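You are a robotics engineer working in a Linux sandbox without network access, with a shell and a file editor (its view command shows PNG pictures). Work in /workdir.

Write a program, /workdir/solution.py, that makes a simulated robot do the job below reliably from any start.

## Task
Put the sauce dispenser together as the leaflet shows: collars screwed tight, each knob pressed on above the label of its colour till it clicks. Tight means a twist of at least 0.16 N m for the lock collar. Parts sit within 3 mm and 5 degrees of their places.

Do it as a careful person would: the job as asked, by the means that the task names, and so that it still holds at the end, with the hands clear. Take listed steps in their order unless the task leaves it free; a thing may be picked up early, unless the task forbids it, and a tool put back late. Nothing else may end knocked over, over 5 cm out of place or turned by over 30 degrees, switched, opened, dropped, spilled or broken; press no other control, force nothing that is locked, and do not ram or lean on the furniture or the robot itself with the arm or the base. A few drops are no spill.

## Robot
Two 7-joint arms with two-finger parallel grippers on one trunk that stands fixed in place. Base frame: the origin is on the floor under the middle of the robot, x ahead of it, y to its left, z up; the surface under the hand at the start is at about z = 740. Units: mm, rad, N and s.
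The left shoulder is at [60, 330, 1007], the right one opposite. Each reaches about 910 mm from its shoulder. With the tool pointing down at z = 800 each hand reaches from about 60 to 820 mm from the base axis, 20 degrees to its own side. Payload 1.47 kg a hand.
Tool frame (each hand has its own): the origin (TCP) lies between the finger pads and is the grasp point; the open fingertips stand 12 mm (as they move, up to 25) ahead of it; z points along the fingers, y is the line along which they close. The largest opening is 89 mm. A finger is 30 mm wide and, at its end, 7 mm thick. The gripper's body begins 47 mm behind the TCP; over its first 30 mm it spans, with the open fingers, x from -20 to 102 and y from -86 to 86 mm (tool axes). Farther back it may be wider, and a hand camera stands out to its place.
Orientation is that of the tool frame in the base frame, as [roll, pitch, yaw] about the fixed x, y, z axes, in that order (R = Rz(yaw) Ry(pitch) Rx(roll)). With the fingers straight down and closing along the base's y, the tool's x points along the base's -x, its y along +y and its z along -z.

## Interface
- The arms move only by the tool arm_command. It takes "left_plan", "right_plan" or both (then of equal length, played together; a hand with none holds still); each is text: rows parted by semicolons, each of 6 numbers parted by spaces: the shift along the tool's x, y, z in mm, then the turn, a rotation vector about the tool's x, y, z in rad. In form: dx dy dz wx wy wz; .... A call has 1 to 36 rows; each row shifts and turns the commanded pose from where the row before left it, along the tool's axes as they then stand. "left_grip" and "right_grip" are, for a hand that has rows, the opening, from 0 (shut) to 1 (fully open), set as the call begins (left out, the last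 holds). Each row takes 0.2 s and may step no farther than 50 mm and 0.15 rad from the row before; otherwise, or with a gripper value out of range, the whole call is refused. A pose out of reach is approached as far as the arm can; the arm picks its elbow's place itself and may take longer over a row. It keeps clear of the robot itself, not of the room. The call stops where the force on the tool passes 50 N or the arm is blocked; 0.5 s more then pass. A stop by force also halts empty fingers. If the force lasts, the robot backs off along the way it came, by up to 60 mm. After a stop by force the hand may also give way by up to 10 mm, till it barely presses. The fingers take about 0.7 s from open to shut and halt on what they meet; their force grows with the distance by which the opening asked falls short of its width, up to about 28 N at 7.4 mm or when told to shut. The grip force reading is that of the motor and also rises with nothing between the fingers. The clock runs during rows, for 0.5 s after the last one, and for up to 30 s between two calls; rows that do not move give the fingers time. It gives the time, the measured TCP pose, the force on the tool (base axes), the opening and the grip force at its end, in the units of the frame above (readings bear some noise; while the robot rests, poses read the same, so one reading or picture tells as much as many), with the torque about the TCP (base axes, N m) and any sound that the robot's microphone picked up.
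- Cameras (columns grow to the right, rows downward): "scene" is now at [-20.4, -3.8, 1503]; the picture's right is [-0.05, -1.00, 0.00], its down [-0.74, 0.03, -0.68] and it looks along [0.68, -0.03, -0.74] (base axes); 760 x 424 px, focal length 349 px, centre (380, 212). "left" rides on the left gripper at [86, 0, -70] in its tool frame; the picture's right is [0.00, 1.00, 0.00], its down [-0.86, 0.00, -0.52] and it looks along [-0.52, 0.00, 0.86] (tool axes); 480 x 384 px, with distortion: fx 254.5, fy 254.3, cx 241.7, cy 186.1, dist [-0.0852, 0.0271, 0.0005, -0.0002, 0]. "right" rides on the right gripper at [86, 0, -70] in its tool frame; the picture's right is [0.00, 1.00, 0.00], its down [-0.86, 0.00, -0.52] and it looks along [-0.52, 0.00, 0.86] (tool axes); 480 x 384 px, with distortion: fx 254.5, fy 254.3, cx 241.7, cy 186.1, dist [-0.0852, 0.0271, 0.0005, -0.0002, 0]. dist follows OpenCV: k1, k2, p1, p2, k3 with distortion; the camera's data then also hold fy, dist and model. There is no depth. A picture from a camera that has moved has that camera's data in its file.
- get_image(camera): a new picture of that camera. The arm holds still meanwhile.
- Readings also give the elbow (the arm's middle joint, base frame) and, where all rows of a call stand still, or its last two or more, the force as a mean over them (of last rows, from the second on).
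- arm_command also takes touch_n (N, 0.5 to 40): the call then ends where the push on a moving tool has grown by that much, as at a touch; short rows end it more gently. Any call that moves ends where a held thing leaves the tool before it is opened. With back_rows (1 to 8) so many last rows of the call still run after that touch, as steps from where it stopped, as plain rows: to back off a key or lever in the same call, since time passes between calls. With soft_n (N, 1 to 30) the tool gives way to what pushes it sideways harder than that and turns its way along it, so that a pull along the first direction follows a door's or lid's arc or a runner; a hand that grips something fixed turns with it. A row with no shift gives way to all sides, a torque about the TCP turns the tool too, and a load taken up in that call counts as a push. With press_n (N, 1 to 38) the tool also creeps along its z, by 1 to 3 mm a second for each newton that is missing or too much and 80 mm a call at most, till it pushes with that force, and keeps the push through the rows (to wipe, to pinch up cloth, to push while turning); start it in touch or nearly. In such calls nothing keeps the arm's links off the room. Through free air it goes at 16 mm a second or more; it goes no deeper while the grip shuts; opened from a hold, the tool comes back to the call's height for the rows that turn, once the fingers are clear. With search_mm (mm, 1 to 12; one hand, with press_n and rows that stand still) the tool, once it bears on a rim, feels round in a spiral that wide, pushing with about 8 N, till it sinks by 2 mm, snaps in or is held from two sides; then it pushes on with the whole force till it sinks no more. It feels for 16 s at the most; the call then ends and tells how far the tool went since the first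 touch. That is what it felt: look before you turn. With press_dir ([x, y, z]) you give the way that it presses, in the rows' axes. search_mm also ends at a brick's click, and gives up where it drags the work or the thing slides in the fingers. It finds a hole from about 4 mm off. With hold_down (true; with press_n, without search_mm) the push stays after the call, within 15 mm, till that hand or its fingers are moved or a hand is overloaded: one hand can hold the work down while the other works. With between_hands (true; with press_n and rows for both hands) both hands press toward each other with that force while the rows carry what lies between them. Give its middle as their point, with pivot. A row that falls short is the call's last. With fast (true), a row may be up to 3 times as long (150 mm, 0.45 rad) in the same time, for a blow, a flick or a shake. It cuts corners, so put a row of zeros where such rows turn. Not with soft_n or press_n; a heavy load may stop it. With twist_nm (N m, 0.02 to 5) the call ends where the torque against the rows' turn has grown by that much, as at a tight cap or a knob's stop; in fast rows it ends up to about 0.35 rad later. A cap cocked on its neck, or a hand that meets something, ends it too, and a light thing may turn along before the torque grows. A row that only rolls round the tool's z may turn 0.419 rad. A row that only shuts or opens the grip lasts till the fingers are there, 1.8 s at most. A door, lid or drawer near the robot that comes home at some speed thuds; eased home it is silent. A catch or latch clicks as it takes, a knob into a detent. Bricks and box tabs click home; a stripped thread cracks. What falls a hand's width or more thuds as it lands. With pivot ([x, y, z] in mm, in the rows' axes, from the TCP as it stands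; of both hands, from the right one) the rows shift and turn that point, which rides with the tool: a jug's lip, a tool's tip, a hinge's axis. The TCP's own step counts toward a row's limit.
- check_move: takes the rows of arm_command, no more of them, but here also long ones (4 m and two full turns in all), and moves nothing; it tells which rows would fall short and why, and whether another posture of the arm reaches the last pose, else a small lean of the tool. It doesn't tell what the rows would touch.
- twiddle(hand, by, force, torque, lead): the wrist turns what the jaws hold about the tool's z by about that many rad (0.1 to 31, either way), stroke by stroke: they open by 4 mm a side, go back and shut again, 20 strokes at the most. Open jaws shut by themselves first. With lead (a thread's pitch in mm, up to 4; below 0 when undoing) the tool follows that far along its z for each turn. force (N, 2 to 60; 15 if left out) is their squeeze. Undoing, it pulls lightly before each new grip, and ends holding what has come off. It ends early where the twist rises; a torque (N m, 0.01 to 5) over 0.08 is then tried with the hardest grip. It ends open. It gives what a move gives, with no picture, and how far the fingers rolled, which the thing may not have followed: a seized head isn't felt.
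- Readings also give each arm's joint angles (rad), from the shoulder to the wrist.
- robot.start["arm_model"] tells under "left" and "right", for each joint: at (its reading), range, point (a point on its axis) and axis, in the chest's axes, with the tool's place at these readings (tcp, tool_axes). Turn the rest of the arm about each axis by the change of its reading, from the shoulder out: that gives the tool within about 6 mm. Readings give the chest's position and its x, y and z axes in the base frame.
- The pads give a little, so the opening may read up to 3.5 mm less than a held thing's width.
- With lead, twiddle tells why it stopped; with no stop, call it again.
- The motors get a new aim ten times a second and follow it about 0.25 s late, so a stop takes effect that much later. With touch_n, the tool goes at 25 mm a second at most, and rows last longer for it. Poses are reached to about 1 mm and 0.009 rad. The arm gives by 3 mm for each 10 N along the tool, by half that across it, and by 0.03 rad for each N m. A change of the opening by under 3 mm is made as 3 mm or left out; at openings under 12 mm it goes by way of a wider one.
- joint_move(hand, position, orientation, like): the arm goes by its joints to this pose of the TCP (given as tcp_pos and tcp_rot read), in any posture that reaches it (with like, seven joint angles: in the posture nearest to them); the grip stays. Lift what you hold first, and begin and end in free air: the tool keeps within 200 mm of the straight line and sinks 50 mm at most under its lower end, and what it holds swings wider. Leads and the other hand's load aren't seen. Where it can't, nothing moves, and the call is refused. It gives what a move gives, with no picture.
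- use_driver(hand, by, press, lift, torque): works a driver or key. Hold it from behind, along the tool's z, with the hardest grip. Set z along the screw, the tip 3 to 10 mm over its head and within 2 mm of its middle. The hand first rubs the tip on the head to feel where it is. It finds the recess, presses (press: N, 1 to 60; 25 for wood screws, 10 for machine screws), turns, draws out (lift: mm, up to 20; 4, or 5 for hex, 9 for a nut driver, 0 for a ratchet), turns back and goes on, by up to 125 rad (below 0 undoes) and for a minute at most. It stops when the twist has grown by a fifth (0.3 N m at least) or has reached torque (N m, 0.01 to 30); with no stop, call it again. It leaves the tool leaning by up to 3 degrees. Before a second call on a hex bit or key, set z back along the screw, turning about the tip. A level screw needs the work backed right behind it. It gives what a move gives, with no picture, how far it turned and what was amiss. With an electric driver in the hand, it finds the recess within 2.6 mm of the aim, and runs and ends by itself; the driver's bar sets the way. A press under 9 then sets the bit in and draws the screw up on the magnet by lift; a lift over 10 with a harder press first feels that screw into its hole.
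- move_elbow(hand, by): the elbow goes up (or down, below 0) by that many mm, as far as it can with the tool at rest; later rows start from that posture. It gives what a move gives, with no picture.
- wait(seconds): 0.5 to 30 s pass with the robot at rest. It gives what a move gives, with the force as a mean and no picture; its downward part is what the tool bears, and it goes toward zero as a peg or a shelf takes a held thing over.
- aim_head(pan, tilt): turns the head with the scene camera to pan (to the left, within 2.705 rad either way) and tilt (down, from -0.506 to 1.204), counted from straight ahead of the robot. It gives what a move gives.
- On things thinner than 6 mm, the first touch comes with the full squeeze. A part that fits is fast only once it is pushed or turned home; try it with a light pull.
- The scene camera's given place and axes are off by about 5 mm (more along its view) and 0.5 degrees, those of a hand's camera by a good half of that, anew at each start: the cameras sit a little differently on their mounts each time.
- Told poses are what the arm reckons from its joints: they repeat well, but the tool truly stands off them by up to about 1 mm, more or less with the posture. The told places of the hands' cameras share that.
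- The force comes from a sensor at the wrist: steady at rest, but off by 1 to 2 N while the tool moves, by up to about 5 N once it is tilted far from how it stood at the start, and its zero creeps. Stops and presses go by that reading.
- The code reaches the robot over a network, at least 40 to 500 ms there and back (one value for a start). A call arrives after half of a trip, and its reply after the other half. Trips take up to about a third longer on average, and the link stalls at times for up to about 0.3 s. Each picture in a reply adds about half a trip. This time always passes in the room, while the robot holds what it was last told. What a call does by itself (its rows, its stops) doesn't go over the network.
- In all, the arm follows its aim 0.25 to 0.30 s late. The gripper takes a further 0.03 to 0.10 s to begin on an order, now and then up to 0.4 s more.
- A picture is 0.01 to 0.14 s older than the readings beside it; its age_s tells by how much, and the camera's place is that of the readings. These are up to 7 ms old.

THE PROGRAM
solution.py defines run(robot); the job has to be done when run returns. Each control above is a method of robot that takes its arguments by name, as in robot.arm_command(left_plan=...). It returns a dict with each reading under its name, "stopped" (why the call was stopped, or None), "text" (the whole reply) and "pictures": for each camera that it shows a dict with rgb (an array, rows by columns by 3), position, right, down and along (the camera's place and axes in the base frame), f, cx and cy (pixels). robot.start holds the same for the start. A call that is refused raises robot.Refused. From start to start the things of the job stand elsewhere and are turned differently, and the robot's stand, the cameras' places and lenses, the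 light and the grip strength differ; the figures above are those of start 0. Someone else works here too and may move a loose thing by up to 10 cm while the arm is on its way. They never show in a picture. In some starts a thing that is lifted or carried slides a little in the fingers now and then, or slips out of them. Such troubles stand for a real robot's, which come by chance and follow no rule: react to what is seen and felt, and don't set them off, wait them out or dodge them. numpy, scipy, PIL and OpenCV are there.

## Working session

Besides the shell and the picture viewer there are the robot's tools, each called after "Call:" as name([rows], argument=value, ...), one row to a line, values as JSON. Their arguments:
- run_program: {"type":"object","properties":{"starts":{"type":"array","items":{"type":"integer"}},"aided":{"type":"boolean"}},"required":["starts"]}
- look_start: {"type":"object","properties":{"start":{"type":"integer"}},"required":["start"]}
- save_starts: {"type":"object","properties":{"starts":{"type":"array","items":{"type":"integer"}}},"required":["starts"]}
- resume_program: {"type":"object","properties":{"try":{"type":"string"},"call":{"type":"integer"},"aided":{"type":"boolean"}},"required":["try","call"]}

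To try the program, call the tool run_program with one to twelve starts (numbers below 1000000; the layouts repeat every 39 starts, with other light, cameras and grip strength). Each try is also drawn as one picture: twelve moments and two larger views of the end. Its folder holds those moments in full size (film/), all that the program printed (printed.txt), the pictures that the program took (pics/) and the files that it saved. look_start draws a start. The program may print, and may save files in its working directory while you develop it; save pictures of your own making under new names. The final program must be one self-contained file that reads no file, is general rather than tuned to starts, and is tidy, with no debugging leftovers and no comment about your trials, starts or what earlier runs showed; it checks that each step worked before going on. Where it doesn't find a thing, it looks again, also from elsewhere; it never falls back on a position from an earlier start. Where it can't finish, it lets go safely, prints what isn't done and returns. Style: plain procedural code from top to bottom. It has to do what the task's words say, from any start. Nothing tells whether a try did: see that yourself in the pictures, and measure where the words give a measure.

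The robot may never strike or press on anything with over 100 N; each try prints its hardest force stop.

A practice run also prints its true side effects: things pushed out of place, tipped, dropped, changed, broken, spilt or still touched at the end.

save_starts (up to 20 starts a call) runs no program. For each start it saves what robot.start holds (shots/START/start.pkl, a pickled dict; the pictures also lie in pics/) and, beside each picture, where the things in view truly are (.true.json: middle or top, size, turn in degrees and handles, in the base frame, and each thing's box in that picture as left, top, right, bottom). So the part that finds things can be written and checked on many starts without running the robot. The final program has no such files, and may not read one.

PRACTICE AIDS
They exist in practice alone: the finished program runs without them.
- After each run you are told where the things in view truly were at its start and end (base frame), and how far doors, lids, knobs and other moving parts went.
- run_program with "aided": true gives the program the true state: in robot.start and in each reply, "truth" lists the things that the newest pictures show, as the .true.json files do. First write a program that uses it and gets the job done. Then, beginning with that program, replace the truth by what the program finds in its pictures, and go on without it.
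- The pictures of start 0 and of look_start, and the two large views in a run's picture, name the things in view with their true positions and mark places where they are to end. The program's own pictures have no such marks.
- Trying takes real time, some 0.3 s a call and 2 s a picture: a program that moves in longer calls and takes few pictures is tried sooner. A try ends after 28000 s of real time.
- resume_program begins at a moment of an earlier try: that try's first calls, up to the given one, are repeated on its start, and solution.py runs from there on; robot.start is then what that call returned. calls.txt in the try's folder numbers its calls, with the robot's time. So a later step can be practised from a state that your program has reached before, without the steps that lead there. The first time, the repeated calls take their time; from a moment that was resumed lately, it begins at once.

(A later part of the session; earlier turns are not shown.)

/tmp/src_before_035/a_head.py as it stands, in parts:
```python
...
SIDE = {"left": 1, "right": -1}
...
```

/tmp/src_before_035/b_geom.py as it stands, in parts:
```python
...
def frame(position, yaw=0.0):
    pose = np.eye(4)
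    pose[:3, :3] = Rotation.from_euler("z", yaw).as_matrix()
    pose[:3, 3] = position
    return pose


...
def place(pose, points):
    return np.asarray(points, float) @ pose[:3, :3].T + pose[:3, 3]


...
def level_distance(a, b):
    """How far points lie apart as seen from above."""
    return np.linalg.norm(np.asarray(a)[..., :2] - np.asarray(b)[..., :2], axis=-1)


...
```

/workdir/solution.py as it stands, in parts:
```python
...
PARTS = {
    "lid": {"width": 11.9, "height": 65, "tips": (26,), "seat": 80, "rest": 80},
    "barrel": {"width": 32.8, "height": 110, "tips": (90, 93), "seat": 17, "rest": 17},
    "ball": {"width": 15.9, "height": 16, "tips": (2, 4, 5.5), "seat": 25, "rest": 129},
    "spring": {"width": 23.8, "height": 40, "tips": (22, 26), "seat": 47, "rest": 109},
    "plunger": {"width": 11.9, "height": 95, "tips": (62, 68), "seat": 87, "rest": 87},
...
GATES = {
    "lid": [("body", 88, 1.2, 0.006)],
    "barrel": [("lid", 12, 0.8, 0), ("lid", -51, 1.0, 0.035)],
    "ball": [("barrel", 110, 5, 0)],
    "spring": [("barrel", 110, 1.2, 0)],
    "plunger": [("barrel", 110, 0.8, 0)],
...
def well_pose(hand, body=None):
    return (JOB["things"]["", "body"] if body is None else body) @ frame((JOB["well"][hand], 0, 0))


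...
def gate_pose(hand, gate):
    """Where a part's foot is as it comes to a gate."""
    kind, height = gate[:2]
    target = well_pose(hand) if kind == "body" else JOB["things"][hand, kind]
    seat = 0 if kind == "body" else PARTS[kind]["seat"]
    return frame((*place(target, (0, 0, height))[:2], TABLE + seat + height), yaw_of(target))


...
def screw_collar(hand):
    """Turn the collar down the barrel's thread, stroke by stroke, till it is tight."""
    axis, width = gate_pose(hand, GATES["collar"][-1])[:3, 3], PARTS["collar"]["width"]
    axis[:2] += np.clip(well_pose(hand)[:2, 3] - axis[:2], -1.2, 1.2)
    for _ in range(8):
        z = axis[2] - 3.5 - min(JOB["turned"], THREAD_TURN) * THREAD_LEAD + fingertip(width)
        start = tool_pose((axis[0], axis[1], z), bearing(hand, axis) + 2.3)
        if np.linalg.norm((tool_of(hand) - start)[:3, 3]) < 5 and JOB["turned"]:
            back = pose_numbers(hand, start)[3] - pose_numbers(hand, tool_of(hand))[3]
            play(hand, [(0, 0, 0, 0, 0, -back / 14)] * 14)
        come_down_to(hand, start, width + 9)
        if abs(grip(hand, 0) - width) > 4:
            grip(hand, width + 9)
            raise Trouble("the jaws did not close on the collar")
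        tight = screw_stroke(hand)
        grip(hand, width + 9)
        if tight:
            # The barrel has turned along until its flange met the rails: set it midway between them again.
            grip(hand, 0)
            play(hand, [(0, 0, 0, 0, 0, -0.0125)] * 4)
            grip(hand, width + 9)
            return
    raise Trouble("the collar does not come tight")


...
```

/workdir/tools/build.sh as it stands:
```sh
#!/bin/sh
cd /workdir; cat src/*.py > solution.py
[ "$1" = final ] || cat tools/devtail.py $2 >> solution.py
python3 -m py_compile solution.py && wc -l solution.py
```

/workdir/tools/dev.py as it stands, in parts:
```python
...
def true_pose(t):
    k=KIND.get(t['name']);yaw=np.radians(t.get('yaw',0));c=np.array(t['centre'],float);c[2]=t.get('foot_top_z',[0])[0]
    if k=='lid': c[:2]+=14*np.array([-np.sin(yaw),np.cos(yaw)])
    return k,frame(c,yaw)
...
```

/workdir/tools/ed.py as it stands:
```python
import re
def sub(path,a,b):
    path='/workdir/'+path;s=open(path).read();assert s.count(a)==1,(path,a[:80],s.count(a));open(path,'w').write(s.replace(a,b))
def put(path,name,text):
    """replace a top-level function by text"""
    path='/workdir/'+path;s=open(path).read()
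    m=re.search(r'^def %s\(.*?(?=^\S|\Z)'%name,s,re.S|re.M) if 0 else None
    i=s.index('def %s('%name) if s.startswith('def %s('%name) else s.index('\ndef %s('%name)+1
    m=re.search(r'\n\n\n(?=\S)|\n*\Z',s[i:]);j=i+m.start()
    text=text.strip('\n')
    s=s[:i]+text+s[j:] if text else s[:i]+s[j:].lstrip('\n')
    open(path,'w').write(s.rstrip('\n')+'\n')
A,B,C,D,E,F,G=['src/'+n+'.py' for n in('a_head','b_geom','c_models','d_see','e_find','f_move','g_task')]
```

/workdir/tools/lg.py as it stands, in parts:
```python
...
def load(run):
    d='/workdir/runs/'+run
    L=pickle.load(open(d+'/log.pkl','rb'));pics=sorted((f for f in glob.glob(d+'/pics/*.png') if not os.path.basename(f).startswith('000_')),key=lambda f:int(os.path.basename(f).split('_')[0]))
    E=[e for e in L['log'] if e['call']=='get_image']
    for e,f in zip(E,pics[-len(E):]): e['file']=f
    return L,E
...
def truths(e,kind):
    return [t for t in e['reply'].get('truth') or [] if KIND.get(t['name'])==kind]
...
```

View /tmp/m.png

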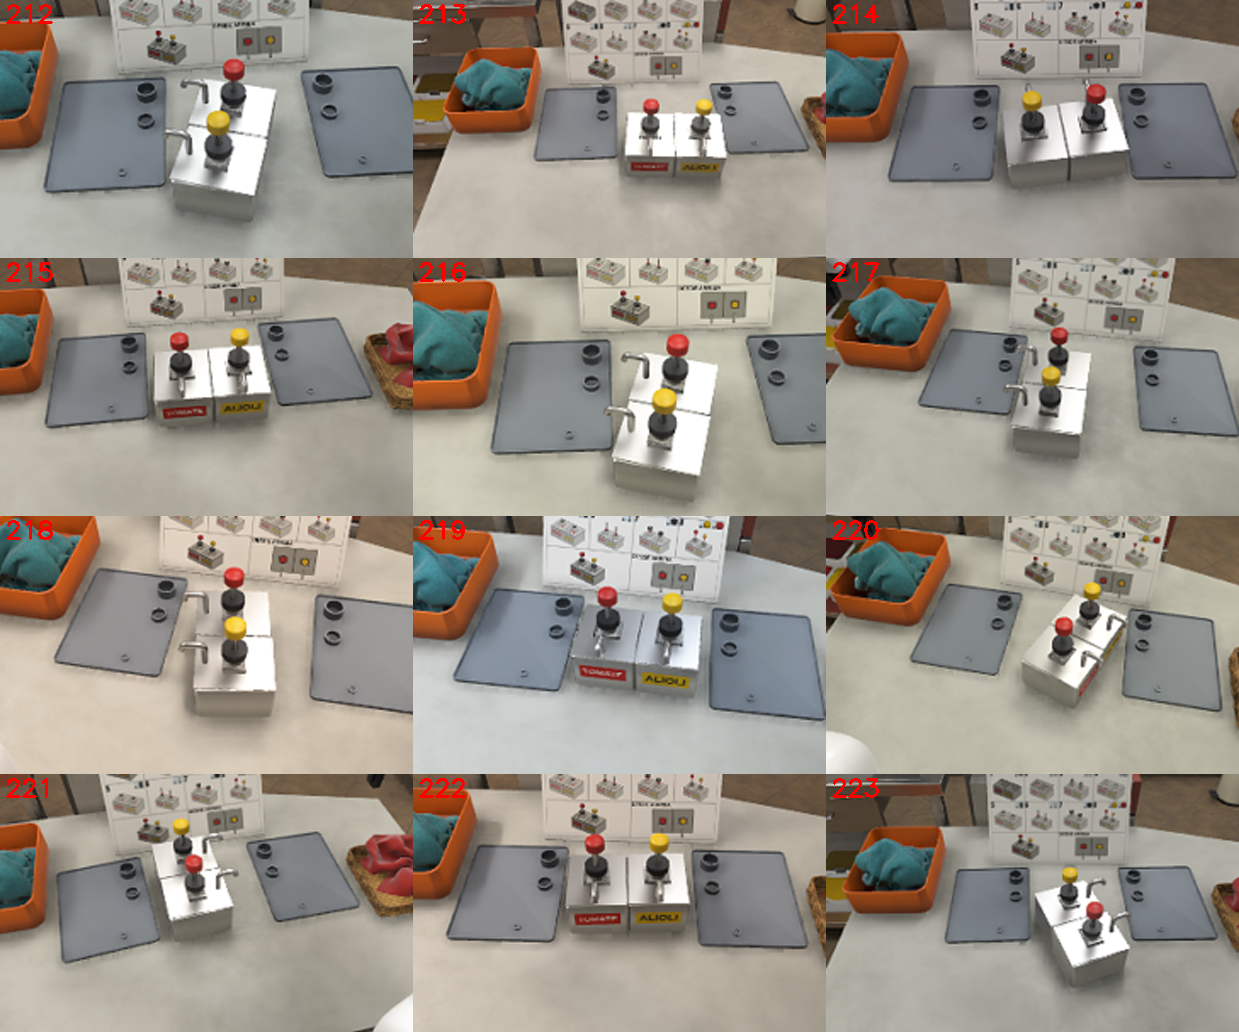

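```bash
cd /workdir; cat > /tmp/off.py <<'EOF'
import sys;RUNS=sys.argv[1];sys.argv=['x'];exec(open('tools/lg.py').read())
def main():
    rows={}
    for d in sorted(glob.glob('runs/'+RUNS)):
        if not os.path.exists(d+'/log.pkl'): continue
        L=pickle.load(open(d+'/log.pkl','rb'));seen={}
        for e in L['log']:
            if e['call']!='get_image' or not e['stage'] or e['stage'][0][0]!='install': continue
            _,hand,kind=e['stage'][0];names=[s[0] for s in e['stage']]
            if 'look_into_well' not in names and not (kind=='collar' and 'insert' in names): continue
            B=truths(e,'body')
            if not B: continue
            b=frame(B[0]['centre'],np.radians(B[0]['yaw']));eye=e['tool']@np.r_[86,0,-70,1]
            st=kind+('_before' if 'insert' in names else '')
            for k in ('lid','barrel'):
                T=[true_pose(t)[1] for t in truths(e,k) if abs(t['centre'][2]-{'lid':854,'barrel':812}[k])<2]
                if not T or (k=='barrel' and kind=='lid'): continue
                t=min(T,key=lambda t:level_distance(t[:3,3],eye));o=place(np.linalg.inv(b),t[:3,3])[:2];o[0]-=60*np.sign(o[0])
                est=e['things']['','body'];ee=(est[:2,3]-b[:2,3])
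                if np.abs(o).max()<6: seen[st,k,hand]=np.r_[o,b[:2,:2]@o,ee]
        for (st,k,hand),v in seen.items(): rows.setdefault((k,st),[]).append(np.r_[v,SIDE[hand]])
    for k in ('lid','barrel'):
      for st in ('lid','barrel','ball','spring','plunger','collar_before','collar'):
        if (k,st) in rows:
            v=np.array(rows[k,st]);r=np.hypot(v[:,0],v[:,1])
            print(k,'after',st,len(v),'body-frame rms',np.sqrt((v[:,:2]**2).mean(0)),'base mean L',v[v[:,6]>0,2:4].mean(0),'R',v[v[:,6]<0,2:4].mean(0),'r pct50/90/max',np.percentile(r,[50,90,100]),'body est err',np.median(v[:,4:6],0))
    v=np.array(rows['barrel','collar']);print(np.sort(v[:,0]));print(np.sort(v[:,1]))
    v=np.array(rows['lid','collar']);print(np.sort(v[:,0]));print(np.sort(v[:,1]))
main()
EOF
python3 /tmp/off.py '03[1-5]_start*'
```

```text
lid after lid 112 body-frame rms [1.01 1.2 ] base mean L [ 0.19 -0.09] R [0.13 0.31] r pct50/90/max [1.4  2.22 3.21] body est err [0.45 0.27]
lid after barrel 105 body-frame rms [1.08 1.2 ] base mean L [ 0.45 -0.2 ] R [0.41 0.67] r pct50/90/max [1.4  2.43 3.21] body est err [0.44 0.5 ]
lid after ball 99 body-frame rms [1.07 1.22] base mean L [ 0.45 -0.22] R [0.48 0.67] r pct50/90/max [1.4  2.47 3.21] body est err [0.51 0.5 ]
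lid after spring 96 body-frame rms [1.09 1.2 ] base mean L [ 0.44 -0.23] R [0.47 0.73] r pct50/90/max [1.36 2.49 3.21] body est err [0.5  0.53]
lid after plunger 92 body-frame rms [1.1 1.2] base mean L [ 0.44 -0.25] R [0.59 0.69] r pct50/90/max [1.41 2.45 3.21] body est err [0.5  0.53]
lid after collar_before 84 body-frame rms [1.04 1.13] base mean L [ 0.33 -0.04] R [0.63 0.67] r pct50/90/max [1.3  2.37 3.21] body est err [0.51 0.58]
lid after collar 88 body-frame rms [0.69 0.74] base mean L [ 0.36 -0.05] R [0.28 0.31] r pct50/90/max [0.88 1.41 2.44] body est err [0.5  0.53]
barrel after barrel 105 body-frame rms [1.4  1.42] base mean L [ 0.89 -0.53] R [0.81 0.97] r pct50/90/max [1.74 2.93 3.93] body est err [0.44 0.5 ]
barrel after ball 99 body-frame rms [1.37 1.44] base mean L [ 0.89 -0.51] R [0.87 0.96] r pct50/90/max [1.7  2.95 3.93] body est err [0.51 0.5 ]
barrel after spring 96 body-frame rms [1.4  1.44] base mean L [ 0.87 -0.49] R [0.86 1.03] r pct50/90/max [1.79 2.93 3.64] body est err [0.5  0.53]
barrel after plunger 92 body-frame rms [1.6  1.71] base mean L [ 1.18 -0.8 ] R [1.45 1.18] r pct50/90/max [2.14 3.29 4.27] body est err [0.5  0.53]
barrel after collar_before 84 body-frame rms [1.45 1.7 ] base mean L [ 0.96 -0.56] R [1.48 1.06] r pct50/90/max [2.09 3.18 4.27] body est err [0.51 0.58]
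barrel after collar 88 body-frame rms [0.75 1.09] base mean L [ 0.68 -0.05] R [0.5  0.62] r pct50/90/max [1.   2.01 3.09] body est err [0.5  0.53]
[-1.94 -1.84 -1.79 -1.46 -1.03 -1.03 -1.01 -1.   -1.   -1.   -0.99 -0.98 -0.98 -0.89 -0.86 -0.83 -0.8  -0.8  -0.78 -0.77 -0.73 -0.7  -0.65 -0.63 -0.54 -0.52 -0.44 -0.44
 -0.36 -0.32 -0.25 -0.23 -0.23 -0.21 -0.21 -0.18 -0.16 -0.16 -0.16 -0.13 -0.13 -0.13 -0.08 -0.03 -0.03 -0.03 -0.03 -0.02 -0.01 -0.01  0.    0.    0.    0.    0.    0.01
  0.01  0.01  0.06  0.07  0.08  0.09  0.13  0.16  0.16  0.19  0.2   0.2   0.33  0.37  0.41  0.44  0.51  0.54  0.56  0.76  0.79  0.79  0.8   0.8   0.82  1.07  1.11  1.14
  1.2   1.54  1.79  1.86]
[-2.4  -2.32 -2.32 -1.82 -1.8  -1.75 -1.67 -1.64 -1.63 -1.51 -1.48 -1.48 -1.38 -1.29 -1.29 -1.17 -1.07 -1.04 -1.03 -1.   -1.   -1.   -0.95 -0.94 -0.9  -0.86 -0.83 -0.71
 -0.7  -0.65 -0.63 -0.57 -0.55 -0.52 -0.46 -0.41 -0.4  -0.4  -0.4  -0.38 -0.35 -0.32 -0.32 -0.25 -0.21 -0.2  -0.2  -0.1  -0.05  0.03  0.06  0.13  0.2   0.2   0.22  0.26
  0.35  0.45  0.46  0.53  0.55  0.55  0.57  0.58  0.59  0.68  0.7   0.7   0.73  0.8   0.8   0.87  0.87  0.95  0.95  1.    1.    1.09  1.18  1.19  1.54  1.56  1.58  1.85
  2.    2.03  2.03  2.19]
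[-1.77 -1.76 -1.3  -1.27 -1.14 -1.11 -1.04 -1.04 -1.02 -0.96 -0.81 -0.76 -0.76 -0.76 -0.69 -0.69 -0.65 -0.64 -0.54 -0.54 -0.52 -0.52 -0.51 -0.51 -0.51 -0.51 -0.5  -0.49
 -0.42 -0.34 -0.32 -0.3  -0.24 -0.22 -0.2  -0.18 -0.13 -0.11 -0.06 -0.05 -0.05 -0.05 -0.04 -0.03 -0.01 -0.01  0.02  0.05  0.05  0.06  0.08  0.09  0.09  0.09  0.1   0.17
  0.19  0.2   0.23  0.24  0.29  0.31  0.33  0.36  0.38  0.38  0.4   0.55  0.57  0.59  0.61  0.61  0.61  0.77  0.78  0.83  0.85  0.87  0.9   0.93  0.94  0.94  1.06  1.06
  1.11  1.13  1.32  1.4 ]
[-2.05 -1.95 -1.56 -1.47 -1.47 -1.34 -1.26 -1.24 -1.17 -1.08 -1.03 -1.   -0.98 -0.98 -0.97 -0.95 -0.94 -0.92 -0.92 -0.91 -0.9  -0.89 -0.85 -0.79 -0.71 -0.71 -0.66 -0.63
 -0.54 -0.53 -0.51 -0.49 -0.44 -0.38 -0.3  -0.29 -0.23 -0.23 -0.23 -0.23 -0.23 -0.21 -0.19 -0.16 -0.15 -0.13 -0.1  -0.1  -0.1  -0.06 -0.06 -0.06 -0.05 -0.02 -0.01 -0.01
 -0.01 -0.   -0.    0.03  0.09  0.09  0.09  0.11  0.13  0.15  0.15  0.16  0.18  0.19  0.2   0.26  0.26  0.28  0.33  0.34  0.43  0.56  0.65  0.66  0.79  0.94  1.    1.
  1.01  1.03  1.04  1.15]
```

```bash
cd /workdir; cat > /tmp/off2.py <<'EOF'
import sys;RUNS=sys.argv[1];sys.argv=['x'];exec(open('tools/lg.py').read())
def main():
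    out=[]
    for d in sorted(glob.glob('runs/'+RUNS)):
        if not os.path.exists(d+'/log.pkl'): continue
        L=pickle.load(open(d+'/log.pkl','rb'));seen={}
        for e in L['log']:
            if e['call']!='get_image' or not e['stage'] or e['stage'][0][0]!='install': continue
            _,hand,kind=e['stage'][0];names=[s[0] for s in e['stage']]
            if kind!='collar' or 'look_into_well' not in names or 'make_fast' not in names: continue
            B=truths(e,'body');T=[true_pose(t)[1] for t in truths(e,'barrel') if abs(t['centre'][2]-812)<2]
            if not B or not T: continue
            b=frame(B[0]['centre'],np.radians(B[0]['yaw']));eye=e['tool']@np.r_[86,0,-70,1]
            t=min(T,key=lambda t:level_distance(t[:3,3],eye));x=60*np.sign(place(np.linalg.inv(b),t[:3,3])[0])
            well=place(b,(x,0,0))[:2];eb=e['things']['','body'];ew=min((place(eb,(s,0,0))[:2] for s in(-60,60)),key=lambda w:np.linalg.norm(w-well))
            ax=place(e['things'][hand,'barrel'],(0,0,110))[:2];want=ew-ax;cmd=ax+np.clip(want,-1.2,1.2)
            # the tool at the last shut stroke
            P=[q for q in L['log'] if q['n']<e['n'] and 'twist_nm' in q['args']][-1]['reply']
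            out.append(np.r_[t[:2,3]-well,ew-well,cmd-ew,np.array(P[hand+'_tcp_pos'][:2])-cmd,np.array(P[hand+'_wrist_force'][:2]),SIDE[hand]])
    v=np.array(out);print(len(v));names=['final','body est err','clip residue','tcp-cmd','force']
    for i,n in enumerate(names): print(n,'mean L',v[v[:,-1]>0,2*i:2*i+2].mean(0),'R',v[v[:,-1]<0,2*i:2*i+2].mean(0),'sd',v[:,2*i:2*i+2].std(0))
    X=np.vstack([v[:,2:10:2],v[:,3:10:2]]);y=np.r_[v[:,0],v[:,1]];c=np.linalg.lstsq(X,y,rcond=None)[0];print(c,'rms',np.sqrt((y**2).mean()),'->',(y-X@c).std())
    for r in v[np.argsort(-np.hypot(v[:,0],v[:,1]))[:12]]: print(r)
main()
EOF
python3 /tmp/off2.py '03[1-5]_start*'
```

```text
88
final mean L [ 0.68 -0.05] R [0.5  0.62] sd [0.74 0.88]
body est err mean L [0.49 0.65] R [0.45 0.59] sd [0.68 0.72]
clip residue mean L [ 0.39 -0.56] R [0.22 0.21] sd [0.66 0.7 ]
tcp-cmd mean L [-0.22 -0.07] R [-0.09 -0.21] sd [0.37 0.42]
force mean L [-0.05 -0.17] R [-0.01 -0.08] sd [0.59 0.61]
[ 0.69  0.68 -0.03  0.03] rms 0.9368275381794926 -> 0.5848054754645661
[ 2.65 -1.58  1.18 -0.82  1.75  0.    1.12  1.14 -0.2  -0.3   1.  ]
[ 0.38 -2.54  0.04  0.12  0.64 -2.42 -0.6  -0.05 -0.7  -0.1   1.  ]
[ 2.1   1.45  2.03  0.99 -0.77 -0.63 -0.36  0.19 -0.3   0.4   1.  ]
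[ 0.26  2.39  1.35  1.29  0.    0.    0.31 -0.01 -0.2  -0.7  -1.  ]
[ 2.05  0.99  0.76  1.6   0.09  0.    0.39  0.09  1.2  -0.6  -1.  ]
[ 2.05  0.99  0.75  1.65  0.59  0.    0.11  0.14  0.1  -0.6  -1.  ]
[ 2.19 -0.15  1.23  1.01  0.5   0.   -0.35 -0.25 -0.1  -0.7  -1.  ]
[ 2.04  0.53  1.58  0.21  0.    0.   -0.83 -0.28 -0.2  -0.4   1.  ]
[ 1.85 -0.81 -0.49  0.07  2.12 -1.1  -0.38  0.12  0.9   0.    1.  ]
[ 1.38  1.46  1.36  0.14  0.    0.95  0.52 -0.43 -1.1   0.2  -1.  ]
[ 2.    0.    0.5   1.17  0.   -2.11 -0.5  -0.26 -1.2  -0.3   1.  ]
[ 1.09 -1.58  0.03 -0.25  2.25 -1.2  -0.49  1.07 -0.2   0.4   1.  ]
```

```bash
cd /workdir; cat > /tmp/e.py <<'EOF'
exec(open('/workdir/tools/ed.py').read())
sub(G,'''    axis[:2] += np.clip(well_pose(hand)[:2, 3] - axis[:2], -1.2, 1.2)
    for _ in range(8):
''','''    for _ in range(8):
        # Lid and barrel have some play: each stroke draws them a little toward the middle of the well.
        axis[:2] += np.clip(well_pose(hand)[:2, 3] - axis[:2], -1.2, 1.2)
''')
sub(G,'''    axis, width = gate_pose(hand, GATES["collar"][-1])[:3, 3], PARTS["collar"]["width"]
''','''    axis, width = gate_pose(hand, GATES["collar"][-1])[:3, 3], PARTS["collar"]["width"]
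    middle = axis[:2] + np.clip(well_pose(hand)[:2, 3] - axis[:2], -3, 3)
''')
sub(G,'''        axis[:2] += np.clip(well_pose(hand)[:2, 3] - axis[:2], -1.2, 1.2)
''','''        axis[:2] += np.clip(middle - axis[:2], -1.2, 1.2)
''')
EOF
python3 /tmp/e.py; tools/build.sh final; diff /tmp/final_036.py solution.py; awk 'length>120' solution.py; (python3 tools/fuzz.py 31 60 > /tmp/f1.txt 2>&1 &) ; python3 tools/fuzz.py 35 60 | tail -5; sleep 25; tail -5 /tmp/f1.txt
```

```text
2137 solution.py
1902c1902
<     axis[:2] += np.clip(well_pose(hand)[:2, 3] - axis[:2], -1.2, 1.2)
---
>     middle = axis[:2] + np.clip(well_pose(hand)[:2, 3] - axis[:2], -3, 3)
1903a1904,1905
>         # Lid and barrel have some play: each stroke draws them a little toward the middle of the well.
>         axis[:2] += np.clip(middle - axis[:2], -1.2, 1.2)
35 14 338 8 []
36 14 406 9 []
37 14 365 11 []
31 14 433 8 []
32 14 453 11 []
```

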